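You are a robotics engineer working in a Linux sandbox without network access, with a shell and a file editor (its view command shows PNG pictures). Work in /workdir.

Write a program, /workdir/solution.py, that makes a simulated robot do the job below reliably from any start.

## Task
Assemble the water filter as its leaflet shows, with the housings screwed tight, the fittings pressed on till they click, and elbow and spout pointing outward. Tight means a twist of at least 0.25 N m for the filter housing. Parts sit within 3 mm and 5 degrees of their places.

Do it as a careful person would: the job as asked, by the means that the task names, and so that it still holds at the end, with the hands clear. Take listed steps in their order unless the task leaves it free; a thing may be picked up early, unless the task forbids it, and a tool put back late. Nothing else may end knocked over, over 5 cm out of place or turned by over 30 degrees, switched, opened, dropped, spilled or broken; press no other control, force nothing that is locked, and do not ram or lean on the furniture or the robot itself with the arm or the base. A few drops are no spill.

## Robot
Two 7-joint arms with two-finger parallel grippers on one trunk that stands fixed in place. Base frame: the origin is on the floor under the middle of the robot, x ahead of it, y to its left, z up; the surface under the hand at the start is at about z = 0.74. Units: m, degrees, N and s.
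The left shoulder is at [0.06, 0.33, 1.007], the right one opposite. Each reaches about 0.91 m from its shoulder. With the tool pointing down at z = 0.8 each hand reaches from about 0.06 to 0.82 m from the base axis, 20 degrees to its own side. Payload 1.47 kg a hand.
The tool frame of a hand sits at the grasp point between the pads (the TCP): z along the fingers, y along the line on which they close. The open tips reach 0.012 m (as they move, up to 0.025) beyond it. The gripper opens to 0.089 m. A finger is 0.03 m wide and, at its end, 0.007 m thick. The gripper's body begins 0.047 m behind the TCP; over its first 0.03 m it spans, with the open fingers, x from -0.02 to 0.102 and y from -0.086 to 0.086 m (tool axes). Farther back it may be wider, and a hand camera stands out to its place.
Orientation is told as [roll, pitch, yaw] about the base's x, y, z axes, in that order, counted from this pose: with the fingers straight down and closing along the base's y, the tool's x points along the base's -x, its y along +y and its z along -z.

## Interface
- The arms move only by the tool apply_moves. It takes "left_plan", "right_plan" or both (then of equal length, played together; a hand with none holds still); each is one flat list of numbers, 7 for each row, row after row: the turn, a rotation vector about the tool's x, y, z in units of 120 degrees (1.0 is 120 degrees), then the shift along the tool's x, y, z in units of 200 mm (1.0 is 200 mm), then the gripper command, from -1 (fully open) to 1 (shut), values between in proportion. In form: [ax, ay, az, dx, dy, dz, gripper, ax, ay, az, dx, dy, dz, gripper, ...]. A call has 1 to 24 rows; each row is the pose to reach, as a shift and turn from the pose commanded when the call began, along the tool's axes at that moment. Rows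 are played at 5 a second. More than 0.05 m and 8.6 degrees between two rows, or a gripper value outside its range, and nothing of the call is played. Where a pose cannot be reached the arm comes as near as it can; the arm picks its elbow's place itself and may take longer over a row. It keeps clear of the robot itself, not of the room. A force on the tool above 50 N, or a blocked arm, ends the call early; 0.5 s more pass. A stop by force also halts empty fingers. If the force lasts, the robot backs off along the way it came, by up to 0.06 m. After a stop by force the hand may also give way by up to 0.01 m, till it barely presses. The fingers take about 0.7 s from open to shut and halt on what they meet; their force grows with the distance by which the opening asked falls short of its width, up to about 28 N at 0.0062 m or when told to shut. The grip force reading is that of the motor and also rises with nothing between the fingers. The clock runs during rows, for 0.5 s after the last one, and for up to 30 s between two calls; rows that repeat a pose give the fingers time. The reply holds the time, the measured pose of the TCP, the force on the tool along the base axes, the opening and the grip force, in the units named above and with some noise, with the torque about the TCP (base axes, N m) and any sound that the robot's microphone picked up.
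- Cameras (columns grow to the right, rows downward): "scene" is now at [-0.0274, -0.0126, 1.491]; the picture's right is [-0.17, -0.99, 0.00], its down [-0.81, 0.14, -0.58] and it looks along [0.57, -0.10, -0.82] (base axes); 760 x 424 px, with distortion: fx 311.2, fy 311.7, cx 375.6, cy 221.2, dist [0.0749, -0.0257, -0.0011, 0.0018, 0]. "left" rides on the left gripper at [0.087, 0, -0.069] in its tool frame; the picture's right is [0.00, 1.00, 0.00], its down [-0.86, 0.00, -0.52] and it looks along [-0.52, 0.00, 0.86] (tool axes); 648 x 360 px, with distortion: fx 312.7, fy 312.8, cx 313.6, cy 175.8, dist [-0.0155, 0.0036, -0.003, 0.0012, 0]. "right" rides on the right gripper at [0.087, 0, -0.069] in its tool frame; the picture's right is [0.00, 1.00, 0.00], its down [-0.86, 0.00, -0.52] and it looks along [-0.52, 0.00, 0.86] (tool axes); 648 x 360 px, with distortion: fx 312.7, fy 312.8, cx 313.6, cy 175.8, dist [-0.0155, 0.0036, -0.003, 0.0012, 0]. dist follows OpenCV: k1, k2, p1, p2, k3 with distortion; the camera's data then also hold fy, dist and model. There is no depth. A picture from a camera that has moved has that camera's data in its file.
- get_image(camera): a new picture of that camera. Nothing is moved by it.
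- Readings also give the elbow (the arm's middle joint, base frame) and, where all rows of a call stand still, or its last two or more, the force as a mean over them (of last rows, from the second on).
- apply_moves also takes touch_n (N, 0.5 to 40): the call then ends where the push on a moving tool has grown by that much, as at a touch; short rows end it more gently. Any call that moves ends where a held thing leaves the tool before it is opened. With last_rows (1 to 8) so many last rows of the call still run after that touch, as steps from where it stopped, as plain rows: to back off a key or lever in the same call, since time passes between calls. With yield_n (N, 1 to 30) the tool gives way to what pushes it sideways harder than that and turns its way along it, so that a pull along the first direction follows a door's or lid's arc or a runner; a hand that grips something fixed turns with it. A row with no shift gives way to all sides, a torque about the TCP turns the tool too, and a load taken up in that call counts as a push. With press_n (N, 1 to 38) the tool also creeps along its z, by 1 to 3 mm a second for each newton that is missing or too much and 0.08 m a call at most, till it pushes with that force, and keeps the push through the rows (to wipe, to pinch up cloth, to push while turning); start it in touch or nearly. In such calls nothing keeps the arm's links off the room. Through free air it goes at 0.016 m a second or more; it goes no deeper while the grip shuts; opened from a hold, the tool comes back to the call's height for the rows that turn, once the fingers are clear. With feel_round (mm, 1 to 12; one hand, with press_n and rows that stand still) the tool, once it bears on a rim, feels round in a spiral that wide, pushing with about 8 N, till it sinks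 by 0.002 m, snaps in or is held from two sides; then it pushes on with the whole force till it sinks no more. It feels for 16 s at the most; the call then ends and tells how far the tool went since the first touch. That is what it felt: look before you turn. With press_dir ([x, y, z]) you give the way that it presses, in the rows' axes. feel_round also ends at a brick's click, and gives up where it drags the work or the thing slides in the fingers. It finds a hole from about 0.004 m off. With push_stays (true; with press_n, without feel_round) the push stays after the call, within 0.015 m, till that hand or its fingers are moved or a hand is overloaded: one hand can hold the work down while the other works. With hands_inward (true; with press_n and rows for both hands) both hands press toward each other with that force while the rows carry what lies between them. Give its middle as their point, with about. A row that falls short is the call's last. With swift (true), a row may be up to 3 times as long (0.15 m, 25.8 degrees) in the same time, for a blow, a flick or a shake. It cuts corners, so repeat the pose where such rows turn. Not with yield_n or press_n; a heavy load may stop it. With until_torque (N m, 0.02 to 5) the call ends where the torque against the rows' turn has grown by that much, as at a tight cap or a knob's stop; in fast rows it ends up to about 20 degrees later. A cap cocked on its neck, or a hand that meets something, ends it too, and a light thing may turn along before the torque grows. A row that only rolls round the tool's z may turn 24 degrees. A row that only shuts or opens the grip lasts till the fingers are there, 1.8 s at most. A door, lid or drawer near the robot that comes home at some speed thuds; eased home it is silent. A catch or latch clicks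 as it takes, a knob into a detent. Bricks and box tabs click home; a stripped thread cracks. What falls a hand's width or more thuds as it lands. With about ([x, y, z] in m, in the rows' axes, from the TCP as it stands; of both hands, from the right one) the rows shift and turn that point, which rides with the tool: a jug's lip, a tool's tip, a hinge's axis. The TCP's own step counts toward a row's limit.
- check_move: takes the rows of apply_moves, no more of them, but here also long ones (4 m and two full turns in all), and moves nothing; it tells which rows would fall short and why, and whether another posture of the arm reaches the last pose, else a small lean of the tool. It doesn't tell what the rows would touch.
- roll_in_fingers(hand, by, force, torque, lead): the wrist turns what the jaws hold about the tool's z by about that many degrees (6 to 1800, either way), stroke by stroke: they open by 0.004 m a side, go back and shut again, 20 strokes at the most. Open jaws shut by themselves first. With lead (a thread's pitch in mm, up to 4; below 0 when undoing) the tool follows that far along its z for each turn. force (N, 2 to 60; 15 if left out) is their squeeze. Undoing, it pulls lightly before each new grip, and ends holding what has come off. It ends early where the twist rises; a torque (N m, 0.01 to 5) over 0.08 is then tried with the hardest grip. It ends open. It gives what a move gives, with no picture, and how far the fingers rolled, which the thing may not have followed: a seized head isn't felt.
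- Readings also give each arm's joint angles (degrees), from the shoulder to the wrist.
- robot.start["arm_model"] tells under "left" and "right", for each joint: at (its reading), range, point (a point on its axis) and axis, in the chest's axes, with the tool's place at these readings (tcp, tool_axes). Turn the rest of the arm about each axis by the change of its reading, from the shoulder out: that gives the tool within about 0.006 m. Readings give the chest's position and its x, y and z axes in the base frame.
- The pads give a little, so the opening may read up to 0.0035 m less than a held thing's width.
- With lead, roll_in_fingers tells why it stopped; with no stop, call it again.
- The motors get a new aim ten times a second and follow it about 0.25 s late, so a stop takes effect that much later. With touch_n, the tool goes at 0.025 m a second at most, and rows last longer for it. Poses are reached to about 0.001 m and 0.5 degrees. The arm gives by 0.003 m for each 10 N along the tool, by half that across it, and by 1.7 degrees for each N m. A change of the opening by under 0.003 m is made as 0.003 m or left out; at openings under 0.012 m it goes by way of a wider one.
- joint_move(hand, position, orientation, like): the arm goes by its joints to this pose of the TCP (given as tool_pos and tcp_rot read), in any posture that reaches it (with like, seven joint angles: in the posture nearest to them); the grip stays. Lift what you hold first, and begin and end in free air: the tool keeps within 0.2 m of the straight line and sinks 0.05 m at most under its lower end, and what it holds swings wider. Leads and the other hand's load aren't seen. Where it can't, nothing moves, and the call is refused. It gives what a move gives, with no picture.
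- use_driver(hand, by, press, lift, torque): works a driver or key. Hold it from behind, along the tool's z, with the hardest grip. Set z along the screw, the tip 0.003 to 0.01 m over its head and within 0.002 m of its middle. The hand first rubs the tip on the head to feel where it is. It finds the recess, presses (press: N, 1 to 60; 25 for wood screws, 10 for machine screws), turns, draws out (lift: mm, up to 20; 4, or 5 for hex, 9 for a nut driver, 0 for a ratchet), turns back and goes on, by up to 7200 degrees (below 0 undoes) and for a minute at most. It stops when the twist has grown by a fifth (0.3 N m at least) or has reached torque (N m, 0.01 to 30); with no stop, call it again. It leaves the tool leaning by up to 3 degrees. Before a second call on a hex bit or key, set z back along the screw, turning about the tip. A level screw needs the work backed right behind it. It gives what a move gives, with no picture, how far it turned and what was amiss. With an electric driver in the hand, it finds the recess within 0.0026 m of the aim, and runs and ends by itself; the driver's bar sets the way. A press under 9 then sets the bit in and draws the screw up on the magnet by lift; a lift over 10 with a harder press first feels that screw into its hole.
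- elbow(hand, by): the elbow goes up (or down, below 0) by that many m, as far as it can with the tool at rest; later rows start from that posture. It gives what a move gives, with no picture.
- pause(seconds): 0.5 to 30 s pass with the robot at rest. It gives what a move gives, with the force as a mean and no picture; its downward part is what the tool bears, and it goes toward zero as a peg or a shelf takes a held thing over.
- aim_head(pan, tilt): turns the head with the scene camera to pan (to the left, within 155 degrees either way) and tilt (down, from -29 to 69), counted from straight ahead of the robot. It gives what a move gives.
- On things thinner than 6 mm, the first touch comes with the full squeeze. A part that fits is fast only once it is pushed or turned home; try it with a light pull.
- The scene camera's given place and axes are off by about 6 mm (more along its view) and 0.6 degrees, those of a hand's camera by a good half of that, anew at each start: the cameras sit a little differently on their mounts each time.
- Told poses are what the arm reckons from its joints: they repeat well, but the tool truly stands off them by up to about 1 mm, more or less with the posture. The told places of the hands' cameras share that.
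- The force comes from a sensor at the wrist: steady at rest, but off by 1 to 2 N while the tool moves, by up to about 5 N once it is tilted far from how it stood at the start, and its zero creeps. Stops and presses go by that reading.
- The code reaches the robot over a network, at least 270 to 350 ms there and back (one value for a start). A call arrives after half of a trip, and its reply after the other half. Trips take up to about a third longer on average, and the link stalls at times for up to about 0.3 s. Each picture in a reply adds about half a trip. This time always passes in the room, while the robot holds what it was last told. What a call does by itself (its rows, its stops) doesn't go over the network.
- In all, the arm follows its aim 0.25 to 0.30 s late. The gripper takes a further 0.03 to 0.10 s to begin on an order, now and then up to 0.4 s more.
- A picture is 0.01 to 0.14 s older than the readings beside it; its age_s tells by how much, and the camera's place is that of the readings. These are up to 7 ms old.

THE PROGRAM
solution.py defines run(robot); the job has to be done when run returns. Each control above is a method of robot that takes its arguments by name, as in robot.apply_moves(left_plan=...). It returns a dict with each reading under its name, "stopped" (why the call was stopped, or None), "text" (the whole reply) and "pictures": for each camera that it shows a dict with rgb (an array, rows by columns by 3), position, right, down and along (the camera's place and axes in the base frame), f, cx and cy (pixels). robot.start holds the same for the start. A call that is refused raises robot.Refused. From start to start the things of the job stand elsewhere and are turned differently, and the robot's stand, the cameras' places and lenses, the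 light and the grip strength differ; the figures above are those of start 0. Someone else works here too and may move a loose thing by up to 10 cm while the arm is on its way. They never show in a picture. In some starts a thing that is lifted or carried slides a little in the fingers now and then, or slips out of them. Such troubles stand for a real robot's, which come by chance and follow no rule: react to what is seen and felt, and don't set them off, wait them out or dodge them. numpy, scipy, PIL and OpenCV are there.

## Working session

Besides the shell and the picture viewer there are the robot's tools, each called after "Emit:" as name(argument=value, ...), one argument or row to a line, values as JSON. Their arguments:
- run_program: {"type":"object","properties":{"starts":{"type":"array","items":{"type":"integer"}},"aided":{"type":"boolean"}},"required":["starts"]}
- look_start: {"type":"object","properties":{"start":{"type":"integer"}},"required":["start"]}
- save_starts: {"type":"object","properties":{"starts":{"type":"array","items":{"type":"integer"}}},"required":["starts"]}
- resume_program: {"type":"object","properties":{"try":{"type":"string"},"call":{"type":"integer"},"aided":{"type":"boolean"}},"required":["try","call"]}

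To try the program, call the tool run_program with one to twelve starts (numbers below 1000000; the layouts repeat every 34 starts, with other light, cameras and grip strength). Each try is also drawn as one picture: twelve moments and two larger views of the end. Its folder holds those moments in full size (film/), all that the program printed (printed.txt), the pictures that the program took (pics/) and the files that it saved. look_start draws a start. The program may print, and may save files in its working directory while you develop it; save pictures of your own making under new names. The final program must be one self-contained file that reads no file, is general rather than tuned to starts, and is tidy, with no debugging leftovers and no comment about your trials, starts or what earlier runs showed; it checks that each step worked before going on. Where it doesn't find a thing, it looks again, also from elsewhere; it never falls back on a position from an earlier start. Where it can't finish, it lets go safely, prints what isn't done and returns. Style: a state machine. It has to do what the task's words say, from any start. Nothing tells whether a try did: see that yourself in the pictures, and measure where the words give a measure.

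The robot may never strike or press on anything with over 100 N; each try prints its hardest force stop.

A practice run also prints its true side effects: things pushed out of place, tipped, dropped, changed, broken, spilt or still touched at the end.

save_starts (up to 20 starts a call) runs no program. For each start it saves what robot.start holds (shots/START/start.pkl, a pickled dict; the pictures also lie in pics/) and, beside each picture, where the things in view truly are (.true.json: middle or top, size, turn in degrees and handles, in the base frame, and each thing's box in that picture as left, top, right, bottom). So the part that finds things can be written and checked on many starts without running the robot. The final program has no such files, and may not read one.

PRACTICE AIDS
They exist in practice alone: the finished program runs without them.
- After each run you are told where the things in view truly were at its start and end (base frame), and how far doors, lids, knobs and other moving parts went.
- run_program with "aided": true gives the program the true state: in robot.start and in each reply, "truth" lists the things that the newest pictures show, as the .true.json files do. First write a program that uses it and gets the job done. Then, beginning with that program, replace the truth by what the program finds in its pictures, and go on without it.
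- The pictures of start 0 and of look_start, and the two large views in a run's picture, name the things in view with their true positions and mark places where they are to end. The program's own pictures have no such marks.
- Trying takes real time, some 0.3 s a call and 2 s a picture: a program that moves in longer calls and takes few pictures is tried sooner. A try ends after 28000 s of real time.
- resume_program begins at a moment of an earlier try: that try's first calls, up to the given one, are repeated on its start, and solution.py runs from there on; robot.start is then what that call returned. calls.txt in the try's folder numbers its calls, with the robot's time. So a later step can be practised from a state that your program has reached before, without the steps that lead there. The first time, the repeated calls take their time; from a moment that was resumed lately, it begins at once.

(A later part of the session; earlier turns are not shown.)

Emit:
run_program(
  starts=[68,69,70,71,72,73,74,75,76,77,78,79],
  aided=true,
)

```text
start 68: the program ran to its end; ended at 1404 s after 654 calls; force stops 0; side effects: none; picture: runs/023_start68/film.png
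truly, at the start (base frame, m): filter base middle [0.512, -0.115, 0.771], turned 22.0 degrees; sealing ring middle [0.42, 0.292, 0.758], turned -90.0 degrees; sediment cartridge middle [0.619, 0.226, 0.798], turned 162.0 degrees; cartridge plug middle [0.505, 0.275, 0.765], turned -90.0 degrees; sealing ring middle [0.42, 0.205, 0.758], turned -90.0 degrees; carbon cartridge middle [0.457, 0.407, 0.79], turned 21.0 degrees; cartridge plug middle [0.534, 0.133, 0.762], turned 118.0 degrees; sealing ring middle [0.42, 0.118, 0.758], turned -90.0 degrees; resin cartridge middle [0.342, 0.102, 0.79], turned -43.0 degrees; cartridge plug middle [0.591, 0.049, 0.755], turned -43.0 degrees; filter housing middle [0.622, -0.308, 0.776], turned 0.0 degrees; filter housing middle [0.524, -0.341, 0.776], turned -31.0 degrees; filter housing middle [0.534, -0.544, 0.773], turned -90.0 degrees; inlet elbow middle [0.338, -0.341, 0.749], turned 3.0 degrees; pressure gauge middle [0.547, -0.414, 0.765], turned 29.0 degrees; flow knob middle [0.451, -0.475, 0.76], turned -90.0 degrees
truly, at the end (base frame, m): filter base middle [0.512, -0.111, 0.771], turned 23.0 degrees; sealing ring middle [0.419, -0.116, 0.778], turned -167.0 degrees; sediment cartridge middle [0.419, -0.115, 0.826], turned 86.0 degrees; cartridge plug middle [0.5, -0.083, 0.879], turned -162.0 degrees; sealing ring middle [0.5, -0.083, 0.778], turned -156.0 degrees; carbon cartridge middle [0.5, -0.083, 0.826], turned -81.0 degrees; cartridge plug middle [0.419, -0.115, 0.879], turned 76.0 degrees; sealing ring middle [0.58, -0.049, 0.778], turned -122.0 degrees; resin cartridge middle [0.58, -0.049, 0.826], turned -55.0 degrees; cartridge plug middle [0.58, -0.048, 0.879], turned -73.0 degrees; filter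 housing middle [0.5, -0.082, 0.843], turned 150.0 degrees; filter housing middle [0.58, -0.049, 0.843], turned 44.0 degrees; filter housing middle [0.419, -0.115, 0.843], turned -120.0 degrees; inlet elbow middle [0.423, -0.203, 0.792], turned 23.0 degrees; pressure gauge middle [0.494, -0.173, 0.793], turned 10.0 degrees; flow knob middle [0.563, -0.144, 0.788], turned -43.0 degrees
1 mishaps; ['The filter is assembled.'] (elbow yaw -180) real 2047 s, sim 1403 s

start 69: the program ran to its end; ended at 1559 s after 732 calls; force stops 0; side effects: none; picture: runs/023_start69/film.png
truly, at the start (base frame, m): filter base middle [0.613, -0.049, 0.771], turned 97.0 degrees; sealing ring middle [0.47, 0.342, 0.758], turned -90.0 degrees; sediment cartridge middle [0.663, 0.262, 0.798], turned -78.0 degrees; cartridge plug middle [0.555, 0.325, 0.765], turned -90.0 degrees; sealing ring middle [0.47, 0.255, 0.758], turned -90.0 degrees; carbon cartridge middle [0.383, 0.224, 0.79], turned -171.0 degrees; cartridge plug middle [0.555, 0.255, 0.765], turned -90.0 degrees; sealing ring middle [0.47, 0.168, 0.758], turned -90.0 degrees; resin cartridge middle [0.762, 0.328, 0.79], turned 176.0 degrees; cartridge plug middle [0.681, 0.143, 0.763], turned -38.0 degrees; filter housing middle [0.747, -0.622, 0.768], turned 113.0 degrees; filter housing middle [0.641, -0.347, 0.776], turned -143.0 degrees; filter housing middle [0.545, -0.51, 0.772], turned -91.0 degrees; inlet elbow middle [0.45, -0.462, 0.756], turned -11.0 degrees; pressure gauge middle [0.486, -0.323, 0.765], turned 46.0 degrees; flow knob middle [0.421, -0.107, 0.752], turned 36.0 degrees
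truly, at the end (base frame, m): filter base middle [0.609, -0.05, 0.771], turned 97.0 degrees; sealing ring middle [0.587, -0.141, 0.778], turned 108.0 degrees; sediment cartridge middle [0.587, -0.141, 0.826], turned -121.0 degrees; cartridge plug middle [0.567, 0.032, 0.879], turned -91.0 degrees; sealing ring middle [0.577, -0.055, 0.778], turned -168.0 degrees; carbon cartridge middle [0.577, -0.054, 0.826], turned -174.0 degrees; cartridge plug middle [0.577, -0.054, 0.879], turned -68.0 degrees; sealing ring middle [0.567, 0.032, 0.778], turned -66.0 degrees; resin cartridge middle [0.567, 0.032, 0.826], turned 170.0 degrees; cartridge plug middle [0.587, -0.142, 0.879], turned -72.0 degrees; filter housing middle [0.587, -0.141, 0.843], turned -103.0 degrees; filter housing middle [0.567, 0.032, 0.843], turned -161.0 degrees; filter housing middle [0.577, -0.054, 0.843], turned 174.0 degrees; inlet elbow middle [0.45, -0.462, 0.756], turned -11.0 degrees; pressure gauge middle [0.663, -0.084, 0.793], turned 54.0 degrees; flow knob middle [0.654, -0.01, 0.788], turned 27.0 degrees
7 mishaps; [] CRASH 80, in _
    o = old(*a, **k); LAST['match'] = o.match; return o
  File "solution.py", line 964, in sighting
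    merit = (total / len(evidence) + 0.3) * support ** 1.5 * (1 if body.freedom[2] else 1.15) / (1 + 0.15 * sunk)
             ~~~~~~^~~~~~~~~~~~~~~
ZeroDivisionError: float division by zero
 real 2216 s, sim 1559 s

start 70: the program ran to its end; ended at 1638 s after 773 calls; force stops 0; side effects: none; picture: runs/023_start70/film.png
truly, at the start (base frame, m): filter base middle [0.672, 0.004, 0.771], turned -2.0 degrees; sealing ring middle [0.62, 0.392, 0.758], turned -90.0 degrees; sediment cartridge middle [0.795, 0.305, 0.798], turned -90.0 degrees; cartridge plug middle [0.705, 0.375, 0.765], turned -90.0 degrees; sealing ring middle [0.62, 0.305, 0.758], turned -90.0 degrees; carbon cartridge middle [0.748, 0.218, 0.798], turned 167.0 degrees; cartridge plug middle [0.705, 0.305, 0.765], turned -90.0 degrees; sealing ring middle [0.62, 0.218, 0.758], turned -90.0 degrees; resin cartridge middle [0.577, 0.139, 0.79], turned 42.0 degrees; cartridge plug middle [0.695, 0.44, 0.755], turned -156.0 degrees; filter housing middle [0.846, -0.194, 0.775], turned 0.0 degrees; filter housing middle [0.726, -0.232, 0.776], turned 90.0 degrees; filter housing middle [0.612, -0.466, 0.768], turned -17.0 degrees; inlet elbow middle [0.837, -0.123, 0.749], turned 172.0 degrees; pressure gauge middle [0.643, -0.286, 0.765], turned -108.0 degrees; flow knob middle [0.551, -0.294, 0.752], turned 147.0 degrees
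truly, at the end (base frame, m): filter base middle [0.671, 0.004, 0.771], turned -3.0 degrees; sealing ring middle [0.586, 0.04, 0.778], turned -99.0 degrees; sediment cartridge middle [0.585, 0.04, 0.826], turned -91.0 degrees; cartridge plug middle [0.672, 0.037, 0.879], turned 18.0 degrees; sealing ring middle [0.672, 0.036, 0.778], turned -116.0 degrees; carbon cartridge middle [0.672, 0.037, 0.826], turned 148.0 degrees; cartridge plug middle [0.759, 0.033, 0.879], turned -132.0 degrees; sealing ring middle [0.76, 0.033, 0.778], turned -127.0 degrees; resin cartridge middle [0.759, 0.032, 0.826], turned -31.0 degrees; cartridge plug middle [0.585, 0.04, 0.879], turned -152.0 degrees; filter housing middle [0.672, 0.036, 0.843], turned -154.0 degrees; filter housing middle [0.585, 0.04, 0.843], turned -119.0 degrees; filter housing middle [0.759, 0.032, 0.843], turned -133.0 degrees; inlet elbow middle [0.837, -0.123, 0.749], turned 172.0 degrees; pressure gauge middle [0.629, -0.044, 0.793], turned -137.0 degrees; flow knob middle [0.704, -0.047, 0.788], turned 70.0 degrees
4 mishaps; ['Not done: elbow (stage 7)'] elbow 300 real 2330 s, sim 1638 s

start 71: the program ran to its end; ended at 1608 s after 746 calls; force stops 0; side effects: filter spout on the floor; picture: runs/023_start71/film.png
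truly, at the start (base frame, m): filter base middle [0.485, 0.034, 0.771], turned 172.0 degrees; sealing ring middle [0.42, 0.392, 0.758], turned -90.0 degrees; sediment cartridge middle [0.577, 0.291, 0.798], turned -123.0 degrees; cartridge plug middle [0.536, 0.368, 0.762], turned 144.0 degrees; sealing ring middle [0.42, 0.305, 0.758], turned -90.0 degrees; carbon cartridge middle [0.384, 0.496, 0.79], turned -44.0 degrees; cartridge plug middle [0.505, 0.305, 0.765], turned -90.0 degrees; sealing ring middle [0.42, 0.218, 0.758], turned -90.0 degrees; resin cartridge middle [0.34, 0.256, 0.79], turned -5.0 degrees; cartridge plug middle [0.662, 0.205, 0.755], turned -54.0 degrees; filter housing middle [0.316, -0.374, 0.77], turned 180.0 degrees; filter housing middle [0.593, -0.286, 0.776], turned -2.0 degrees; filter housing middle [0.466, -0.12, 0.772], turned 106.0 degrees; inlet elbow middle [0.583, -0.457, 0.749], turned -49.0 degrees; pressure gauge middle [0.438, -0.347, 0.765], turned -30.0 degrees; flow knob middle [0.398, -0.132, 0.752], turned -130.0 degrees
truly, at the end (base frame, m): filter base middle [0.483, 0.035, 0.771], turned 171.0 degrees; sealing ring middle [0.392, 0.017, 0.778], turned -105.0 degrees; sediment cartridge middle [0.564, -0.011, 0.826], turned -171.0 degrees; cartridge plug middle [0.478, 0.003, 0.879], turned 78.0 degrees; sealing ring middle [0.478, 0.002, 0.778], turned -121.0 degrees; carbon cartridge middle [0.478, 0.003, 0.826], turned -60.0 degrees; cartridge plug middle [0.564, -0.011, 0.879], turned -155.0 degrees; sealing ring middle [0.564, -0.011, 0.778], turned -57.0 degrees; resin cartridge middle [0.391, 0.016, 0.826], turned -9.0 degrees; cartridge plug middle [0.391, 0.016, 0.879], turned -110.0 degrees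; filter housing middle [0.392, 0.016, 0.843], turned -138.0 degrees; filter housing middle [0.478, 0.003, 0.843], turned 108.0 degrees; filter housing middle [0.564, -0.011, 0.843], turned -109.0 degrees; inlet elbow middle [0.606, 0.065, 0.792], turned 168.0 degrees; pressure gauge middle [0.53, 0.078, 0.793], turned -144.0 degrees; flow knob middle [0.456, 0.089, 0.788], turned -134.0 degrees
4 mishaps; [] CRASH 80, in _
    o = old(*a, **k); LAST['match'] = o.match; return o
  File "solution.py", line 964, in sighting
    merit = (total / len(evidence) + 0.3) * support ** 1.5 * (1 if body.freedom[2] else 1.15) / (1 + 0.15 * sunk)
             ~~~~~~^~~~~~~~~~~~~~~
ZeroDivisionError: float division by zero
 real 2267 s, sim 1608 s

start 72: the program ran to its end; ended at 1404 s after 676 calls; force stops 0; side effects: none; picture: runs/023_start72/film.png
truly, at the start (base frame, m): filter base middle [0.637, 0.022, 0.771], turned -90.0 degrees; sealing ring middle [0.52, 0.392, 0.758], turned -90.0 degrees; sediment cartridge middle [0.675, 0.286, 0.798], turned -126.0 degrees; cartridge plug middle [0.574, 0.38, 0.762], turned 98.0 degrees; sealing ring middle [0.52, 0.305, 0.758], turned -90.0 degrees; carbon cartridge middle [0.799, 0.165, 0.787], turned 115.0 degrees; cartridge plug middle [0.688, 0.37, 0.763], turned -8.0 degrees; sealing ring middle [0.52, 0.218, 0.758], turned -90.0 degrees; resin cartridge middle [0.444, 0.427, 0.79], turned 159.0 degrees; cartridge plug middle [0.524, 0.466, 0.755], turned 104.0 degrees; filter housing middle [0.592, -0.201, 0.776], turned -56.0 degrees; filter housing middle [0.694, -0.284, 0.81], turned -95.0 degrees; filter housing middle [0.651, -0.467, 0.768], turned -96.0 degrees; inlet elbow middle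 [0.815, -0.412, 0.749], turned 167.0 degrees; pressure gauge middle [0.504, -0.243, 0.765], turned 78.0 degrees; flow knob middle [0.504, -0.091, 0.752], turned -158.0 degrees
truly, at the end (base frame, m): filter base middle [0.633, 0.021, 0.771], turned -91.0 degrees; sealing ring middle [0.667, 0.108, 0.778], turned -79.0 degrees; sediment cartridge middle [0.666, 0.107, 0.826], turned -153.0 degrees; cartridge plug middle [0.666, 0.107, 0.879], turned -72.0 degrees; sealing ring middle [0.664, -0.066, 0.778], turned -3.0 degrees; carbon cartridge middle [0.665, 0.02, 0.826], turned 113.0 degrees; cartridge plug middle [0.665, 0.021, 0.879], turned -51.0 degrees; sealing ring middle [0.665, 0.02, 0.778], turned -169.0 degrees; resin cartridge middle [0.664, -0.066, 0.826], turned 67.0 degrees; cartridge plug middle [0.664, -0.066, 0.879], turned 146.0 degrees; filter housing middle [0.665, 0.02, 0.843], turned -116.0 degrees; filter housing middle [0.664, -0.066, 0.843], turned -94.0 degrees; filter housing middle [0.666, 0.107, 0.843], turned 154.0 degrees; inlet elbow middle [0.585, 0.139, 0.792], turned -92.0 degrees; pressure gauge middle [0.584, 0.062, 0.793], turned 82.0 degrees; flow knob middle [0.583, -0.013, 0.788], turned -158.0 degrees
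2 mishaps; ['The filter is assembled.'] (elbow yaw 179) real 2054 s, sim 1404 s

start 73: the program ran to its end; ended at 1442 s after 695 calls; force stops 1, the hardest at 50 N; side effects: none; picture: runs/023_start73/film.png
truly, at the start (base frame, m): filter base middle [0.506, -0.186, 0.771], turned -91.0 degrees; sealing ring middle [0.42, 0.192, 0.758], turned -90.0 degrees; sediment cartridge middle [0.618, 0.119, 0.798], turned 115.0 degrees; cartridge plug middle [0.505, 0.175, 0.765], turned -90.0 degrees; sealing ring middle [0.42, 0.105, 0.758], turned -90.0 degrees; carbon cartridge middle [0.406, 0.285, 0.79], turned 120.0 degrees; cartridge plug middle [0.561, 0.081, 0.763], turned -88.0 degrees; sealing ring middle [0.42, 0.018, 0.758], turned -90.0 degrees; resin cartridge middle [0.564, 0.018, 0.798], turned 94.0 degrees; cartridge plug middle [0.633, 0.258, 0.755], turned 142.0 degrees; filter housing middle [0.642, -0.659, 0.768], turned 49.0 degrees; filter housing middle [0.61, -0.496, 0.81], turned -92.0 degrees; filter housing middle [0.631, -0.233, 0.768], turned -114.0 degrees; inlet elbow middle [0.386, -0.16, 0.749], turned -134.0 degrees; pressure gauge middle [0.426, -0.522, 0.765], turned -145.0 degrees; flow knob middle [0.357, -0.408, 0.752], turned -131.0 degrees
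truly, at the end (base frame, m): filter base middle [0.501, -0.189, 0.771], turned -92.0 degrees; sealing ring middle [0.53, -0.278, 0.778], turned 175.0 degrees; sediment cartridge middle [0.537, -0.104, 0.826], turned 74.0 degrees; cartridge plug middle [0.534, -0.191, 0.879], turned -84.0 degrees; sealing ring middle [0.533, -0.191, 0.778], turned -150.0 degrees; carbon cartridge middle [0.534, -0.191, 0.826], turned -37.0 degrees; cartridge plug middle [0.538, -0.104, 0.879], turned -130.0 degrees; sealing ring middle [0.537, -0.103, 0.778], turned -132.0 degrees; resin cartridge middle [0.53, -0.277, 0.826], turned 97.0 degrees; cartridge plug middle [0.531, -0.278, 0.879], turned 140.0 degrees; filter housing middle [0.53, -0.278, 0.843], turned -88.0 degrees; filter housing middle [0.533, -0.191, 0.843], turned -154.0 degrees; filter housing middle [0.537, -0.104, 0.843], turned -72.0 degrees; inlet elbow middle [0.457, -0.07, 0.792], turned -93.0 degrees; pressure gauge middle [0.453, -0.147, 0.793], turned -118.0 degrees; flow knob middle [0.45, -0.222, 0.788], turned -32.0 degrees
2 mishaps; ['The filter is assembled.'] (elbow yaw 179) real 2126 s, sim 1442 s

start 74: the program ran to its end; ended at 2608 s after 1134 calls; force stops 0; side effects: none; picture: runs/023_start74/film.png
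truly, at the start (base frame, m): filter base middle [0.628, 0.009, 0.771], turned -90.0 degrees; sealing ring middle [0.518, 0.377, 0.758], turned -81.0 degrees; sediment cartridge middle [0.709, 0.339, 0.798], turned 178.0 degrees; cartridge plug middle [0.575, 0.36, 0.762], turned 156.0 degrees; sealing ring middle [0.531, 0.291, 0.758], turned -81.0 degrees; carbon cartridge middle [0.444, 0.008, 0.79], turned 112.0 degrees; cartridge plug middle [0.615, 0.304, 0.765], turned -81.0 degrees; sealing ring middle [0.544, 0.205, 0.758], turned -81.0 degrees; resin cartridge middle [0.75, 0.21, 0.798], turned -86.0 degrees; cartridge plug middle [0.743, -0.005, 0.755], turned 166.0 degrees; filter housing middle [0.76, -0.376, 0.774], turned 0.0 degrees; filter housing middle [0.619, -0.245, 0.776], turned 87.0 degrees; filter housing middle [0.599, -0.561, 0.768], turned 128.0 degrees; inlet elbow middle [0.463, -0.188, 0.751], turned 74.0 degrees; pressure gauge middle [0.696, -0.229, 0.765], turned 87.0 degrees; flow knob middle [0.439, -0.27, 0.752], turned -85.0 degrees
truly, at the end (base frame, m): filter base middle [0.623, 0.011, 0.771], turned -88.0 degrees; sealing ring middle [0.651, 0.099, 0.778], turned -65.0 degrees; sediment cartridge middle [0.652, 0.099, 0.826], turned 147.0 degrees; cartridge plug middle [0.659, -0.074, 0.879], turned -116.0 degrees; sealing ring middle [0.659, -0.075, 0.778], turned 99.0 degrees; carbon cartridge middle [0.655, 0.012, 0.826], turned 68.0 degrees; cartridge plug middle [0.655, 0.012, 0.879], turned -53.0 degrees; sealing ring middle [0.655, 0.013, 0.778], turned -66.0 degrees; resin cartridge middle [0.659, -0.075, 0.826], turned -94.0 degrees; cartridge plug middle [0.652, 0.099, 0.879], turned 168.0 degrees; filter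 housing middle [0.655, 0.013, 0.843], turned 141.0 degrees; filter housing middle [0.658, -0.074, 0.843], turned 144.0 degrees; filter housing middle [0.651, 0.1, 0.843], turned 167.0 degrees; inlet elbow middle [0.568, 0.126, 0.792], turned -88.0 degrees; pressure gauge middle [0.571, 0.049, 0.793], turned 41.0 degrees; flow knob middle [0.574, -0.026, 0.788], turned -34.0 degrees
8 mishaps; ['Not done: spout (stage 7)'] (elbow yaw -180) real 3134 s, sim 2607 s

start 75: the program ran to its end; ended at 1553 s after 747 calls; force stops 0; side effects: none; picture: runs/023_start75/film.png
truly, at the start (base frame, m): filter base middle [0.526, -0.026, 0.771], turned 177.0 degrees; sealing ring middle [0.47, 0.342, 0.758], turned -90.0 degrees; sediment cartridge middle [0.605, 0.196, 0.798], turned 176.0 degrees; cartridge plug middle [0.668, 0.22, 0.763], turned -76.0 degrees; sealing ring middle [0.47, 0.255, 0.758], turned -90.0 degrees; carbon cartridge middle [0.652, 0.14, 0.798], turned -102.0 degrees; cartridge plug middle [0.589, 0.252, 0.763], turned -100.0 degrees; sealing ring middle [0.47, 0.168, 0.758], turned -90.0 degrees; resin cartridge middle [0.767, 0.337, 0.79], turned 44.0 degrees; cartridge plug middle [0.716, 0.076, 0.755], turned 40.0 degrees; filter housing middle [0.485, -0.506, 0.772], turned -100.0 degrees; filter housing middle [0.655, -0.347, 0.81], turned -90.0 degrees; filter housing middle [0.626, -0.431, 0.775], turned -79.0 degrees; inlet elbow middle [0.393, -0.148, 0.749], turned -157.0 degrees; pressure gauge middle [0.456, -0.305, 0.765], turned 85.0 degrees; flow knob middle [0.434, -0.177, 0.752], turned -43.0 degrees
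truly, at the end (base frame, m): filter base middle [0.513, -0.034, 0.771], turned 174.0 degrees; sealing ring middle [0.423, -0.057, 0.778], turned -103.0 degrees; sediment cartridge middle [0.596, -0.075, 0.826], turned 124.0 degrees; cartridge plug middle [0.595, -0.075, 0.879], turned 176.0 degrees; sealing ring middle [0.509, -0.066, 0.778], turned -164.0 degrees; carbon cartridge middle [0.509, -0.066, 0.826], turned -114.0 degrees; cartridge plug middle [0.51, -0.065, 0.879], turned -165.0 degrees; sealing ring middle [0.596, -0.074, 0.778], turned -105.0 degrees; resin cartridge middle [0.423, -0.056, 0.826], turned 32.0 degrees; cartridge plug middle [0.423, -0.056, 0.879], turned -35.0 degrees; filter housing middle [0.423, -0.057, 0.843], turned -133.0 degrees; filter housing middle [0.596, -0.074, 0.843], turned -50.0 degrees; filter housing middle [0.51, -0.066, 0.843], turned -51.0 degrees; inlet elbow middle [0.634, 0.004, 0.792], turned 175.0 degrees; pressure gauge middle [0.558, 0.012, 0.793], turned -123.0 degrees; flow knob middle [0.483, 0.02, 0.788], turned -46.0 degrees
3 mishaps; ['The filter is assembled.'] (elbow yaw -179) real 2208 s, sim 1553 s

start 76: the program ran to its end; ended at 1448 s after 694 calls; force stops 0; side effects: none; picture: runs/023_start76/film.png
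truly, at the start (base frame, m): filter base middle [0.573, 0.011, 0.771], turned -84.0 degrees; sealing ring middle [0.52, 0.392, 0.758], turned -90.0 degrees; sediment cartridge middle [0.696, 0.352, 0.798], turned 151.0 degrees; cartridge plug middle [0.636, 0.33, 0.762], turned 65.0 degrees; sealing ring middle [0.52, 0.305, 0.758], turned -90.0 degrees; carbon cartridge middle [0.745, 0.052, 0.79], turned -22.0 degrees; cartridge plug middle [0.672, 0.247, 0.763], turned -34.0 degrees; sealing ring middle [0.52, 0.218, 0.758], turned -90.0 degrees; resin cartridge middle [0.808, 0.411, 0.79], turned -25.0 degrees; cartridge plug middle [0.63, 0.456, 0.755], turned 138.0 degrees; filter housing middle [0.59, -0.431, 0.773], turned -92.0 degrees; filter housing middle [0.71, -0.288, 0.81], turned -91.0 degrees; filter housing middle [0.788, -0.39, 0.773], turned -2.0 degrees; inlet elbow middle [0.435, -0.135, 0.749], turned 99.0 degrees; pressure gauge middle [0.62, -0.227, 0.765], turned -19.0 degrees; flow knob middle [0.687, -0.2, 0.76], turned -37.0 degrees
truly, at the end (base frame, m): filter base middle [0.571, 0.008, 0.771], turned -85.0 degrees; sealing ring middle [0.596, 0.097, 0.778], turned -136.0 degrees; sediment cartridge middle [0.595, 0.097, 0.826], turned 109.0 degrees; cartridge plug middle [0.611, -0.076, 0.879], turned 11.0 degrees; sealing ring middle [0.61, -0.076, 0.778], turned -169.0 degrees; carbon cartridge middle [0.603, 0.01, 0.826], turned 15.0 degrees; cartridge plug middle [0.603, 0.01, 0.879], turned -71.0 degrees; sealing ring middle [0.603, 0.011, 0.778], turned -77.0 degrees; resin cartridge middle [0.611, -0.076, 0.826], turned -100.0 degrees; cartridge plug middle [0.596, 0.097, 0.879], turned 134.0 degrees; filter housing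 middle [0.596, 0.097, 0.843], turned 148.0 degrees; filter housing middle [0.603, 0.011, 0.843], turned -59.0 degrees; filter housing middle [0.611, -0.076, 0.843], turned -128.0 degrees; inlet elbow middle [0.511, 0.12, 0.792], turned -85.0 degrees; pressure gauge middle [0.518, 0.044, 0.793], turned 29.0 degrees; flow knob middle [0.525, -0.031, 0.788], turned -86.0 degrees
1 mishaps; ['The filter is assembled.'] (elbow yaw -180) real 2096 s, sim 1447 s

start 77: the program ran to its end; ended at 1395 s after 675 calls; force stops 0; side effects: none; picture: runs/023_start77/film.png
truly, at the start (base frame, m): filter base middle [0.608, 0.006, 0.771], turned -83.0 degrees; sealing ring middle [0.519, 0.4, 0.758], turned -94.0 degrees; sediment cartridge middle [0.652, 0.306, 0.798], turned -172.0 degrees; cartridge plug middle [0.697, 0.37, 0.763], turned -61.0 degrees; sealing ring middle [0.513, 0.313, 0.758], turned -94.0 degrees; carbon cartridge middle [0.474, 0.061, 0.79], turned 167.0 degrees; cartridge plug middle [0.69, 0.238, 0.763], turned -104.0 degrees; sealing ring middle [0.507, 0.226, 0.758], turned -94.0 degrees; resin cartridge middle [0.571, 0.489, 0.758], turned -179.0 degrees; cartridge plug middle [0.428, 0.125, 0.755], turned 4.0 degrees; filter housing middle [0.554, -0.425, 0.774], turned -97.0 degrees; filter housing middle [0.645, -0.228, 0.776], turned -156.0 degrees; filter housing middle [0.658, -0.444, 0.768], turned -107.0 degrees; inlet elbow middle [0.431, -0.42, 0.749], turned 126.0 degrees; pressure gauge middle [0.555, -0.247, 0.765], turned -3.0 degrees; flow knob middle [0.434, -0.192, 0.752], turned -99.0 degrees
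truly, at the end (base frame, m): filter base middle [0.607, 0.006, 0.771], turned -83.0 degrees; sealing ring middle [0.629, 0.097, 0.778], turned -128.0 degrees; sediment cartridge middle [0.629, 0.096, 0.826], turned 166.0 degrees; cartridge plug middle [0.63, 0.097, 0.879], turned -113.0 degrees; sealing ring middle [0.649, -0.077, 0.778], turned 77.0 degrees; carbon cartridge middle [0.639, 0.01, 0.826], turned 127.0 degrees; cartridge plug middle [0.639, 0.01, 0.879], turned -142.0 degrees; sealing ring middle [0.638, 0.01, 0.778], turned -104.0 degrees; resin cartridge middle [0.65, -0.076, 0.826], turned -146.0 degrees; cartridge plug middle [0.65, -0.076, 0.879], turned -38.0 degrees; filter housing middle [0.629, 0.097, 0.843], turned 176.0 degrees; filter housing middle [0.639, 0.01, 0.843], turned -168.0 degrees; filter housing middle [0.649, -0.076, 0.843], turned -107.0 degrees; inlet elbow middle [0.544, 0.117, 0.792], turned -83.0 degrees; pressure gauge middle [0.553, 0.04, 0.793], turned 106.0 degrees; flow knob middle [0.561, -0.034, 0.788], turned 178.0 degrees
2 mishaps; ['The filter is assembled.'] (elbow yaw -180) real 2043 s, sim 1394 s

start 78: the program ran to its end; ended at 1577 s after 764 calls; force stops 0; side effects: none; picture: runs/023_start78/film.png
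truly, at the start (base frame, m): filter base middle [0.531, -0.006, 0.771], turned -178.0 degrees; sealing ring middle [0.47, 0.342, 0.758], turned -90.0 degrees; sediment cartridge middle [0.655, 0.241, 0.798], turned 43.0 degrees; cartridge plug middle [0.555, 0.325, 0.765], turned -90.0 degrees; sealing ring middle [0.47, 0.255, 0.758], turned -90.0 degrees; carbon cartridge middle [0.511, 0.416, 0.79], turned 79.0 degrees; cartridge plug middle [0.586, 0.252, 0.762], turned -129.0 degrees; sealing ring middle [0.47, 0.168, 0.758], turned -90.0 degrees; resin cartridge middle [0.451, 0.458, 0.79], turned 175.0 degrees; cartridge plug middle [0.683, 0.121, 0.755], turned -119.0 degrees; filter housing middle [0.464, -0.125, 0.768], turned -7.0 degrees; filter housing middle [0.649, -0.4, 0.776], turned -57.0 degrees; filter housing middle [0.556, -0.514, 0.768], turned -25.0 degrees; inlet elbow middle [0.415, -0.508, 0.749], turned 34.0 degrees; pressure gauge middle [0.529, -0.28, 0.765], turned 91.0 degrees; flow knob middle [0.655, -0.129, 0.752], turned -63.0 degrees
truly, at the end (base frame, m): filter base middle [0.529, -0.007, 0.771], turned -179.0 degrees; sealing ring middle [0.443, -0.041, 0.778], turned -93.0 degrees; sediment cartridge middle [0.617, -0.038, 0.826], turned 32.0 degrees; cartridge plug middle [0.53, -0.039, 0.879], turned -98.0 degrees; sealing ring middle [0.529, -0.039, 0.778], turned -83.0 degrees; carbon cartridge middle [0.53, -0.039, 0.826], turned -10.0 degrees; cartridge plug middle [0.442, -0.041, 0.879], turned -135.0 degrees; sealing ring middle [0.617, -0.038, 0.778], turned -97.0 degrees; resin cartridge middle [0.443, -0.04, 0.826], turned 73.0 degrees; cartridge plug middle [0.617, -0.039, 0.879], turned -145.0 degrees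; filter housing middle [0.617, -0.038, 0.843], turned -85.0 degrees; filter housing middle [0.443, -0.04, 0.843], turned -87.0 degrees; filter housing middle [0.53, -0.039, 0.843], turned -114.0 degrees; inlet elbow middle [0.646, 0.044, 0.792], turned -179.0 degrees; pressure gauge middle [0.569, 0.043, 0.793], turned -157.0 degrees; flow knob middle [0.494, 0.042, 0.788], turned -51.0 degrees
8 mishaps; ['The filter is assembled.'] (elbow yaw -180) real 2192 s, sim 1576 s

start 79: the program ran to its end; ended at 1446 s after 668 calls; force stops 0; side effects: none; picture: runs/023_start79/film.png
truly, at the start (base frame, m): filter base middle [0.426, -0.122, 0.771], turned -180.0 degrees; sealing ring middle [0.37, 0.242, 0.758], turned -90.0 degrees; sediment cartridge middle [0.568, 0.152, 0.798], turned -36.0 degrees; cartridge plug middle [0.455, 0.225, 0.765], turned -90.0 degrees; sealing ring middle [0.37, 0.155, 0.758], turned -90.0 degrees; carbon cartridge middle [0.285, 0.049, 0.79], turned 92.0 degrees; cartridge plug middle [0.455, 0.155, 0.765], turned -90.0 degrees; sealing ring middle [0.37, 0.068, 0.758], turned -90.0 degrees; resin cartridge middle [0.634, 0.081, 0.781], turned -77.0 degrees; cartridge plug middle [0.609, 0.27, 0.755], turned 162.0 degrees; filter housing middle [0.48, -0.272, 0.772], turned 90.0 degrees; filter housing middle [0.527, -0.385, 0.776], turned -46.0 degrees; filter housing middle [0.36, -0.365, 0.81], turned -105.0 degrees; inlet elbow middle [0.466, -0.62, 0.749], turned -123.0 degrees; pressure gauge middle [0.521, -0.468, 0.765], turned -105.0 degrees; flow knob middle [0.291, -0.417, 0.752], turned 0.0 degrees
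truly, at the end (base frame, m): filter base middle [0.424, -0.124, 0.771], turned 179.0 degrees; sealing ring middle [0.336, -0.154, 0.778], turned 141.0 degrees; sediment cartridge middle [0.51, -0.156, 0.826], turned -62.0 degrees; cartridge plug middle [0.424, -0.156, 0.879], turned -77.0 degrees; sealing ring middle [0.424, -0.155, 0.778], turned -73.0 degrees; carbon cartridge middle [0.424, -0.156, 0.826], turned 29.0 degrees; cartridge plug middle [0.511, -0.156, 0.879], turned -92.0 degrees; sealing ring middle [0.51, -0.157, 0.778], turned -143.0 degrees; resin cartridge middle [0.337, -0.155, 0.826], turned -146.0 degrees; cartridge plug middle [0.337, -0.155, 0.879], turned -174.0 degrees; filter housing middle [0.336, -0.155, 0.843], turned 47.0 degrees; filter housing middle [0.423, -0.156, 0.843], turned -100.0 degrees; filter housing middle [0.51, -0.157, 0.843], turned -90.0 degrees; inlet elbow middle [0.466, -0.62, 0.749], turned -123.0 degrees; pressure gauge middle [0.464, -0.074, 0.793], turned 26.0 degrees; flow knob middle [0.389, -0.073, 0.788], turned 78.0 degrees
3 mishaps; ['Not done: elbow (stage 7)'] elbow 551 real 2142 s, sim 1445 s
```

```bash
cd /workdir; cat /tmp/t1out.txt; echo; for s in 68 69 70 71 72 73 74 75 76 77 78 79; do echo "--- $s"; grep -n -E "^While|ASIDE|VERDICT|REFUSED|heard.*thud|give_up|lay_down" runs/023_start$s/trace.txt | cut -c1-190; done
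```

```text
M 38 ['elbow']
M 42 ['resin']
M 46 ['carbon', 'housing']
M 48 ['leaflet', 'plug', 'sediment', 'gauge']
M 54 ['resin']
M 58 ['elbow']
M 62 ['elbow']
M 64 ['sediment', 'housing']
M 66 ['elbow']
M 69 ['housing']
M 35 ['housing']
M 39 ['housing']
M 45 ['carbon', 'knob']
M 47 ['plug']
M 51 ['resin']
M 59 ['resin', 'elbow']
M 67 ['resin', 'housing']
accepted but off:
S 41 housing 1 0.25 0.55 0.35 4.8 0.9 625 -426 776
S 49 housing 1 0.70 0.59 0.57 7.4 0.9 536 -542 776
min support accepted / max support of wrong:
gauge 0.81/0.43; sediment 0.85/0.35; spout_board 0.54/; ring_board 0.49/; base 0.47/0.30; ring 0.69/; leaflet 0.34/; spout 0.37/; knob 0.80/; carbon 0.77/0.52; resin 0.75/0.47; elbow 0.64/0.40; plug 0.58/; housing 0.41/; 
34:32s 36:31s 38:33s 40:33s 42:172s 44:224s 46:76s 48:81s 50:54s 52:61s 54:64s 56:60s 58:66s 60:45s 62:47s 64:54s 66:41s 69:40s 35:38s 37:33s 39:37s 41:34s 43:208s 45:199s 47:66s 49:60s 51:59s 53:56s 55:63s 57:61s 59:70s 61:42s 63:44s 65:41s 67:51s 
--- 68
248:     ! REFUSED joint_move it found no way there; nothing moved
290:While in 'reach': things near the housing are not where they were
299:     ! REFUSED joint_move it found no way there; nothing moved
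414:== right elbow ASIDE [ 599.  -339.6  748. ] tilt 0 cost 9.9 lean 30/60 w44 at [ 338.3 -340.5  748.8] tilt 89
421:     ! REFUSED joint_move it found no way there; nothing moved
456:VERDICT (elbow yaw -180) ['T1103/0.52', 'T1088/0.51', 'T1094/0.76']
--- 69
176:While in 'check': the plug is not seen where it was put
207:While in 'reach': things near the housing are not where they were
216:     ! REFUSED joint_move it found no way there; nothing moved
220:While in 'align': the housing has shifted in the fingers
224:== right housing ASIDE [435.   60.1 740. ] tilt 0 cost 0.4 lean -/17 w52 at [547.1 -53.5 959.6] tilt 43
227:     ! REFUSED joint_move it found no way there; nothing moved
235:While in 'check': the housing is not seen where it was put
293:     ! REFUSED joint_move it found no way there; nothing moved
338:== right housing ASIDE [435.  -42.  767.8] tilt 90 cost 6.6 lean 30/0 w56 at [ 746.8 -624.6  767.6] tilt 89
341:While in 'reach': things near the housing are not where they were
345:== right housing ASIDE [435.  -42.  767.8] tilt 90 cost 9.2 lean 30/0 w56 at [ 744.3 -622.4  769. ] tilt 90
478:While in 'insert': the spout stops 14 mm over its place
495:While in 'press': the spout did not click on
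499:  1530 s call 716 snap 204 lay_down 
547:VERDICT CRASH 80, in _
553: ['T1092/0.62', 'T1096/0.86', 'T1090/0.71', 'lay_down']
--- 70
176:While in 'check': the plug is not seen where it was put
205:While in 'grasp': the held thing left the tool
216:While in 'grasp': the held thing left the tool
227:While in 'grasp': the held thing left the tool
257:     ! REFUSED joint_move it found no way there; nothing moved
327:     ! REFUSED joint_move it found no way there; nothing moved
370:== right housing ASIDE [ 662. -130.  768.] tilt 90 cost 2.6 lean 2/0 w52 at [ 726.3 -229.1  775.1] tilt 88
395:     ! REFUSED joint_move it found no way there; nothing moved
489:     ! REFUSED joint_move it found no way there; nothing moved
490:     ! REFUSED joint_move it found no way there; nothing moved
514:  1616 s call 766 snap 209 give_up missing []
517:VERDICT elbow 300 ['T1073/0.61', 'T1138/0.66', 'T1088/0.75', 'give_up']
--- 71
31:While in 'carry': the held thing left the tool
254:== right housing ASIDE [600.1 230.  748. ] tilt 0 cost 10.8 lean 33/75 w56 at [ 595.8 -283.4  776. ] tilt 90
274:While in 'reach': things near the housing are not where they were
322:== right housing ASIDE [ 580.1 -130.   740. ] tilt 0 cost 14.8 lean 48/60 w52 at [ 316.7 -373.3  769.9] tilt 98
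330:     ! REFUSED joint_move it found no way there; nothing moved
392:     ! REFUSED joint_move it found no way there; nothing moved
436:== right elbow ASIDE [ 509.6 -136.   740. ] tilt 0 cost 11.5 lean 28/60 w44 at [ 582.9 -454.7  748.8] tilt 87
497:While in 'insert': the spout stops 7 mm over its place
512:While in 'insert': the spout stops 6 mm over its place
516:  1586 s call 731 snap 212 lay_down 
518:     ! 733 apply_moves {} ['heard: thud, thud']
565:VERDICT CRASH 80, in _
571: ['T1094/0.52', 'T1092/0.65', 'T1105/0.58', 'lay_down']
--- 72
183:While in 'reach': things near the plug are not where they were
210:While in 'reach': things near the housing are not where they were
422:== right elbow ASIDE [498.4  57.9 749.5] tilt 90 cost 7.2 lean 12/15 w32 at [ 816.8 -411.9  749.4] tilt 91
438:== left elbow ASIDE [506.  499.6 740. ] tilt 0 cost 7.5 lean 59/30 w44 at [479.8  50.9 749.9] tilt 89
476:VERDICT (elbow yaw 179) ['T1092/0.52', 'T1092/0.57', 'T1090/0.60']
--- 73
321:While in 'insert': the arm was blocked (forearm on something outside)
416:== right elbow ASIDE [ 593. -430.  748.] tilt 0 cost 8.4 lean 31/60 w44 at [ 386. -160.  749.] tilt 91
440:While in 'carry': the force on the tool passed its limit at 50 N (the readings are from after the stop)
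489:VERDICT (elbow yaw 179) ['T1094/0.59', 'T1149/0.61', 'T1090/0.54']
--- 74
208:While in 'check': the housing is not seen where it was put
263:While in 'reach': things near the housing are not where they were
267:== right housing ASIDE [480.  -10.1 740. ] tilt 0 cost 10.2 lean 21/75 w52 at [ 620.5 -241.8  776.4] tilt 90
275:While in 'carry': the right arm has no free way
279:== right housing ASIDE [480.  -10.1 740. ] tilt 0 cost 4.0 lean -/75 w52 at [ 620.  -242.7  777.6] tilt 89
294:While in 'reach': things near the housing are not where they were
341:== right housing ASIDE [480. 112. 768.] tilt 90 cost 2.8 lean 13/15 w52 at [ 601.  -560.7  768.4] tilt 92
356:While in 'check': the housing is not seen where it was put
410:While in 'reach': things near the knob are not where they were
445:While in 'reach': things near the gauge are not where they were
480:While in 'reach': things near the spout are not where they were
540:== right elbow ASIDE [457.6 170.1 749.5] tilt 90 cost 6.4 lean 5/0 w32 at [ 445.  -153.1  749. ] tilt 90
554:== left elbow ASIDE [528. 510. 740.] tilt 0 cost 7.7 lean 60/30 w44 at [463.1 191.2 750.1] tilt 90
562:     ! REFUSED joint_move it found no way there; nothing moved
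709:  2586 s call 1131 snap 307 give_up missing []
712:VERDICT (elbow yaw -180) ['T1091/0.57', 'T1091/0.54', 'T1087/0.60', 'give_up']
--- 75
261:While in 'insert': the housing stops -7 mm over its place
276:While in 'insert': the housing stops -6 mm over its place
280:== right housing ASIDE [ 655.  -339.9  748. ] tilt 0 cost 2.6 lean -/60 w52 at [516.8 -63.5 869.1] tilt 0
291:While in 'check': the housing is not seen where it was put
348:     ! REFUSED joint_move it found no way there; nothing moved
439:== right elbow ASIDE [403.   84.  749.5] tilt 90 cost 6.4 lean 5/0 w32 at [ 392.5 -148.1  749.3] tilt 89
456:== left elbow ASIDE [544.6 454.  740. ] tilt 0 cost 7.7 lean 30/60 w44 at [415.8 100.5 749.6] tilt 90
521:VERDICT (elbow yaw -179) ['T1092/0.78', 'T1089/0.63', 'T1111/0.49']
--- 76
108:While in 'check': the resin is not seen where it was put
254:     ! REFUSED joint_move it found no way there; nothing moved
418:== right elbow ASIDE [ 602.4 -255.1  757.5] tilt 90 cost 6.9 lean 5/0 w32 at [ 434.8 -134.7  749.4] tilt 91
435:== right elbow ASIDE [440.  77. 740.] tilt 0 cost 8.9 lean 45/45 w44 at [ 602.2 -273.5  757.4] tilt 90
480:VERDICT (elbow yaw -180) ['T1090/0.72', 'T1108/0.68', 'T1091/0.65']
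--- 77
200:While in 'reach': things near the housing are not where they were
304:     ! REFUSED joint_move it found no way there; nothing moved
411:While in 'insert': the spout stops 4 mm over its place
436:== right elbow ASIDE [475.4 -24.  740. ] tilt 0 cost 11.1 lean 63/30 w44 at [ 430.4 -421.   747.3] tilt 93
478:VERDICT (elbow yaw -180) ['T1090/0.52', 'T1092/0.52', 'T1090/0.61']
--- 78
189:While in 'check': the plug is not seen where it was put
199:While in 'reach': things near the housing are not where they were
256:     ! REFUSED joint_move it found no way there; nothing moved
314:While in 'align': the housing met something over its seat
324:While in 'align': the housing met something over its seat
328:== right housing ASIDE [ 655.  -442.   775.9] tilt 90 cost 1.2 lean -/27 w52 at [441.3 -40.6 974.2] tilt 0
338:While in 'check': the housing is not seen where it was put
347:While in 'reach': things near the housing are not where they were
354:While in 'reach': things near the housing are not where they were
454:== right elbow ASIDE [ 534.9 -162.4  749.5] tilt 90 cost 6.9 lean 10/15 w32 at [ 412.6 -507.2  748.7] tilt 89
469:== right elbow ASIDE [415. 132. 740.] tilt 0 cost 10.6 lean 61/30 w44 at [ 515.4 -160.5  749.3] tilt 91
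476:     ! REFUSED joint_move it found no way there; nothing moved
484:While in 'check': the elbow is not seen where it was put
544:VERDICT (elbow yaw -180) ['T1091/0.49', 'T1105/0.64', 'T1110/0.61']
--- 79
65:== left ring ASIDE [ 374.9 -260.   740. ] tilt 0 cost 8.8 lean 7/8 w9 at [370.2 243.2 757.9] tilt 1
138:While in 'reach': things near the resin are not where they were
147:     ! REFUSED joint_move it found no way there; nothing moved
148:     ! REFUSED joint_move it found no way there; nothing moved
205:While in 'grasp': the held thing left the tool
401:While in 'reach': things near the knob are not where they were
458:  1415 s call 664 snap 187 give_up missing []
461:VERDICT elbow 551 ['T1112/0.62', 'T1110/0.68', 'T1108/0.84', 'give_up']
```

```bash
cd /workdir && sed -n 462,503p runs/023_start69/trace.txt | cut -c1-210; echo ......; sed -n 480,521p runs/023_start71/trace.txt | cut -c1-210; echo .....; sed -n 396,432p runs/023_start77/trace.txt | cut -c1-210
```

```text
  1436 s call 672 snap 190 grasp 
  1447 s call 676 snap 191 carry  w 12.0
     route room 35 2
  1451 s call 678 snap 192 align 
     held sup 0.53 0.63 SLID [1.9 0.2 0.8] [-0.4  2.6  0.3]  log 683
     base sup 0.61 [ 0.6  0.3 -0.4] [-0.3, 0.06, -0.19] truth-est [0.5 0.8 0. ] tilt 0/0
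     held sup 0.57 0.58  [ 0.7 -0.1 -0.4] [ 0.   0.4 -0.1]  log 686
     base sup 0.65 [ 0.   0.2 -1.3] [-0.05, -0.1, 0.22] truth-est [0.1 0.4 0. ] tilt 0/0
     held sup 0.58 0.62  [ 0.5 -0.1 -0.2] [ 0.1  0.  -0.1]  log 689
     base sup 0.66 [-0.3 -0.  -1.3] [0.03, 0.01, 0.16] truth-est [0.1 0.2 0. ] tilt 0/0
     held sup 0.55 0.58  [ 0.6 -0.2 -0.3] [ 0.1  0.3 -0.2]  log 693
     base sup 0.61 [ 0.2  0.4 -1.2] [0.07, -0.1, 0.42] truth-est [-0.9 -0.3  0. ] tilt 0/0
  1470 s call 692 snap 193 insert 
     ! 693 apply_moves {'touch_n': 4} ['stopped in row 8 (right hand): the force on the tool changed by as much as was asked']
     ! 694 apply_moves {'press_n': 10, 'feel_round': 4} ['the right tool went since the first touch: [-0.0003, 0.0004, -0.0003]']
     {'press_n': 10, 'feel_round': 4} turned 1 moved [-0.3  0.3 -0.3] F [ 1.1 -0.7  7.4] Tz 0.04 w 12.0
While in 'insert': the spout stops 14 mm over its place
  1490 s call 694 snap 194 recover 
  1493 s call 696 snap 195 decide 
  1493 s call 696 snap 196 replan 
== right spout step 15 cost 2.3 lean -/12 w12 at [642.   93.1 883.9] tilt 1
  1493 s call 696 snap 197 carry  w 12.0
  1495 s call 697 snap 198 align 
     held sup 0.52 0.61 SLID [ 2.3 -0.5 -0.3] [ 0.2  1.8 -0.7]  log 702
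     base sup 0.65 [-0.1 -0.8 -1.3] [-0.01, -0.07, -0.37] truth-est [-0.1 -0.1  0. ] tilt 0/0
     held sup 0.58 0.56  [-0.5  0.1  0.2] [-0.1 -0.1  0.1]  log 706
     base sup 0.58 [ 0.4 -2.4 -1.7] [-0.24, 0.04, -0.97] truth-est [1.5 1.2 0. ] tilt 0/0
  1506 s call 705 snap 199 insert 
     ! 707 apply_moves {'touch_n': 4} ['stopped in row 5 (right hand): the force on the tool changed by as much as was asked']
  1511 s call 707 snap 200 press height -0.9 F [-0.2 -0.3  1.3]
     {'press_n': 18} turned 0 moved [0.6 0.6 0.1] F [-2.2 -2.3 14.7] Tz 0.02 w 12.0
     {'press_n': 26} turned -0 moved [-0.3  1.2 -0.3] F [-3.6 -2.5 23.7] Tz 0.00 w 12.0
     {'press_n': 34} turned -0 moved [-0.1  4.3 -7.7] F [-4.5 -0.  29.5] Tz -0.07 w 12.0
While in 'press': the spout did not click on
  1526 s call 714 snap 201 recover 
  1530 s call 716 snap 202 decide 
  1530 s call 716 snap 203 replan 
  1530 s call 716 snap 204 lay_down 
     ! 717 apply_moves {'touch_n': 4} ['stopped in row 12 (right hand): the force on the tool changed by as much as was asked']
  1538 s call 719 snap 205 decide 
  1538 s call 719 snap 206 hunt missing ['spout']
Traceback (most recent call last):
......
== right spout step 15 cost 0.9 lean 0/0 w12 at [ 490.4 -334.4  836.2] tilt 0
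  1487 s call 691 snap 198 reach 
     confirm spout True sup 0.54 match 0.60 [0.2 0.4 0. ] [0.1 0.2 1.1] 
  1506 s call 696 snap 199 grasp 
  1517 s call 700 snap 200 carry  w 12.0
     route room 35 3
  1525 s call 703 snap 201 align 
     held sup 0.63 0.68  [ 0.2 -0.2  0.2] [-0.1  0.2 -0. ]  log 707
     base sup 0.63 [-0.2  0.3 -1.6] [0.02, 0.24, -0.06] truth-est [ 0.9 -0.1  0. ] tilt 0/0
     held sup 0.63 0.64  [ 0.4 -0.3  0.3] [-0.1  0.3 -0. ]  log 710
     base sup 0.64 [-0.7  0.4 -1.6] [0.04, 0.25, -0.0] truth-est [ 1.  -0.3  0. ] tilt 0/0
     held sup 0.64 0.68  [ 0.4 -0.1  0.4] [-0.2  0.4 -0. ]  log 714
     base sup 0.68 [-1.1  0.2 -2.1] [0.13, 0.23, 0.02] truth-est [ 1.3 -0.4  0. ] tilt 0/0
  1539 s call 714 snap 202 insert 
     ! 715 apply_moves {'touch_n': 4} ['stopped in row 5 (right hand): the force on the tool changed by as much as was asked']
     ! 716 apply_moves {'press_n': 10, 'feel_round': 4} ['the right tool went since the first touch: [-0.0009, 0.004, -0.0115]', 'stopped in row 4 (right hand): it sank and bears again, or is held from two side
     {'press_n': 10, 'feel_round': 4} turned -0 moved [ -0.8   4.4 -11.4] F [-1.2 -0.6  6.3] Tz 0.00 w 12.0
While in 'insert': the spout stops 7 mm over its place
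  1550 s call 716 snap 203 recover 
  1554 s call 718 snap 204 decide 
  1554 s call 718 snap 205 replan 
== right spout step 15 cost 0.0 lean -/0 w12 at [352.9 106.8 882.9] tilt 0
  1554 s call 718 snap 206 carry  w 12.0
  1555 s call 719 snap 207 align 
     held sup 0.62 0.64  [ 0.2 -0.1  0.2] [-0.2  0.2  0. ]  log 723
     base sup 0.64 [-0.4  0.1 -1.8] [0.08, 0.23, -0.05] truth-est [ 1.2 -0.2  0. ] tilt 0/0
     held sup 0.62 0.66  [-0. -0. -0.] [-0.2  0.3 -0. ]  log 727
     base sup 0.68 [-0.7 -0.  -2.1] [0.15, 0.21, 0.03] truth-est [ 1.1 -0.2  0. ] tilt 0/0
  1565 s call 727 snap 208 insert 
     ! 728 apply_moves {'touch_n': 4} ['stopped in row 5 (right hand): the force on the tool changed by as much as was asked']
     ! 729 apply_moves {'press_n': 10, 'feel_round': 4} ['the right tool went since the first touch: [0.0008, -0.0035, -0.0123]', 'stopped in row 4 (right hand): it sank and bears again, or is held from two sid
     {'press_n': 10, 'feel_round': 4} turned -0 moved [  1.   -2.9 -12.3] F [-1.4  0.1  6.5] Tz 0.03 w 12.0
While in 'insert': the spout stops 6 mm over its place
  1582 s call 729 snap 209 recover 
  1586 s call 731 snap 210 decide 
  1586 s call 731 snap 211 replan 
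  1586 s call 731 snap 212 lay_down 
     ! 732 apply_moves {'touch_n': 4} ['stopped in row 7 (right hand): the force on the tool changed by as much as was asked']
     ! 733 apply_moves {} ['heard: thud, thud']
  1592 s call 734 snap 213 decide 
  1592 s call 734 snap 214 hunt missing ['spout']
Traceback (most recent call last):
.....
== right spout step 15 cost 1.2 lean 1/0 w12 at [ 593.  -327.2  836.2] tilt 1
  1194 s call 577 snap 158 reach 
     route room 35 2
     confirm spout True sup 0.32 match 0.64 [-0.   0.5 -0. ] [0.1 0.1 0.1] 
  1208 s call 582 snap 159 grasp 
  1219 s call 586 snap 160 carry  w 12.1
  1224 s call 587 snap 161 align 
     held sup 0.59 0.53  [-0.3  0.2 -0.5] [0.2 0.3 0.2]  log 590
     base sup 0.57 [-0.5 -0.3 -1.5] [-0.12, 0.14, 0.16] truth-est [0.7 0.8 0. ] tilt 0/0
     held sup 0.54 0.48  [-0.3  0.2 -0.6] [0.1 0.3 0.1]  log 594
     base sup 0.52 [ 0.1  0.7 -1.3] [-0.04, 0.09, -0.04] truth-est [0.5 0.6 0. ] tilt 0/0
  1233 s call 595 snap 162 insert 
     ! 596 apply_moves {'touch_n': 4} ['stopped in row 6 (right hand): the force on the tool changed by as much as was asked']
     ! 597 apply_moves {'press_n': 10, 'feel_round': 4} ['the right tool went since the first touch: [0.0022, -0.0025, -0.0118]', 'stopped in row 4 (right hand): it sank and bears again, or is held from two sid
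     {'press_n': 10, 'feel_round': 4} turned -0 moved [  1.9  -2.2 -11.6] F [-1.2  0.6  4.8] Tz 0.00 w 12.1
While in 'insert': the spout stops 4 mm over its place
  1242 s call 597 snap 163 recover 
  1246 s call 599 snap 164 decide 
  1246 s call 599 snap 165 replan 
== right spout step 15 cost 0.0 lean -/0 w12 at [ 572.7 -137.1  883.3] tilt 0
  1246 s call 599 snap 166 carry  w 12.1
  1247 s call 600 snap 167 align 
     held sup 0.47 0.47 0.44 0.33 0.49 0.49 0.36 0.46  [-0.1  0.3 -0.2] [0.3 0.1 0.2]  log 603
     base sup 0.56 [ 0.1  0.5 -1.7] [-0.04, 0.08, 0.01] truth-est [0.3 0.7 0. ] tilt 0/0
     held sup 0.51 0.53  [-0.3  0.5 -0.3] [0.3 0.  0.4]  log 607
     base sup 0.56 [-0.1  1.4 -2. ] [0.08, -0.07, -0.32] truth-est [-0.2  0.2  0. ] tilt 0/0
  1257 s call 608 snap 168 insert 
     ! 609 apply_moves {'touch_n': 4} ['stopped in row 6 (right hand): the force on the tool changed by as much as was asked']
     ! 610 apply_moves {'press_n': 10, 'feel_round': 4} ['the right tool went since the first touch: [-0.0005, -0.0023, -0.0127]', 'stopped in row 4 (right hand): it sank and bears again, or is held from two si
     {'press_n': 10, 'feel_round': 4} turned -0 moved [ -0.5  -2.  -13. ] F [-0.5  0.8  5.3] Tz -0.02 w 12.1
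  1270 s call 610 snap 169 press height 3.2 F [-0.7  0.1  7.4]
     {'press_n': 18} turned -0 moved [ 1.3  1.1 -0.7] F [-4.2 -0.3 14.9] Tz 0.05 w 12.1
     ! 612 apply_moves {'press_n': 26} ['heard: snap']
     {'press_n': 26} turned -0 moved [-0.1  0.1 -0.8] F [-8.6 -2.5 24.3] Tz 0.10 w 12.1
  1276 s call 612 snap 170 release height 1.6 F [-8.8 -3.2 26.4] w 12.1
  1283 s call 617 snap 171 check 
     base sup 0.60 [-0.2 -0.5 -1.4] [-0.02, 0.02, 0.31] truth-est [0.5 1.  0. ] tilt 0/0
```

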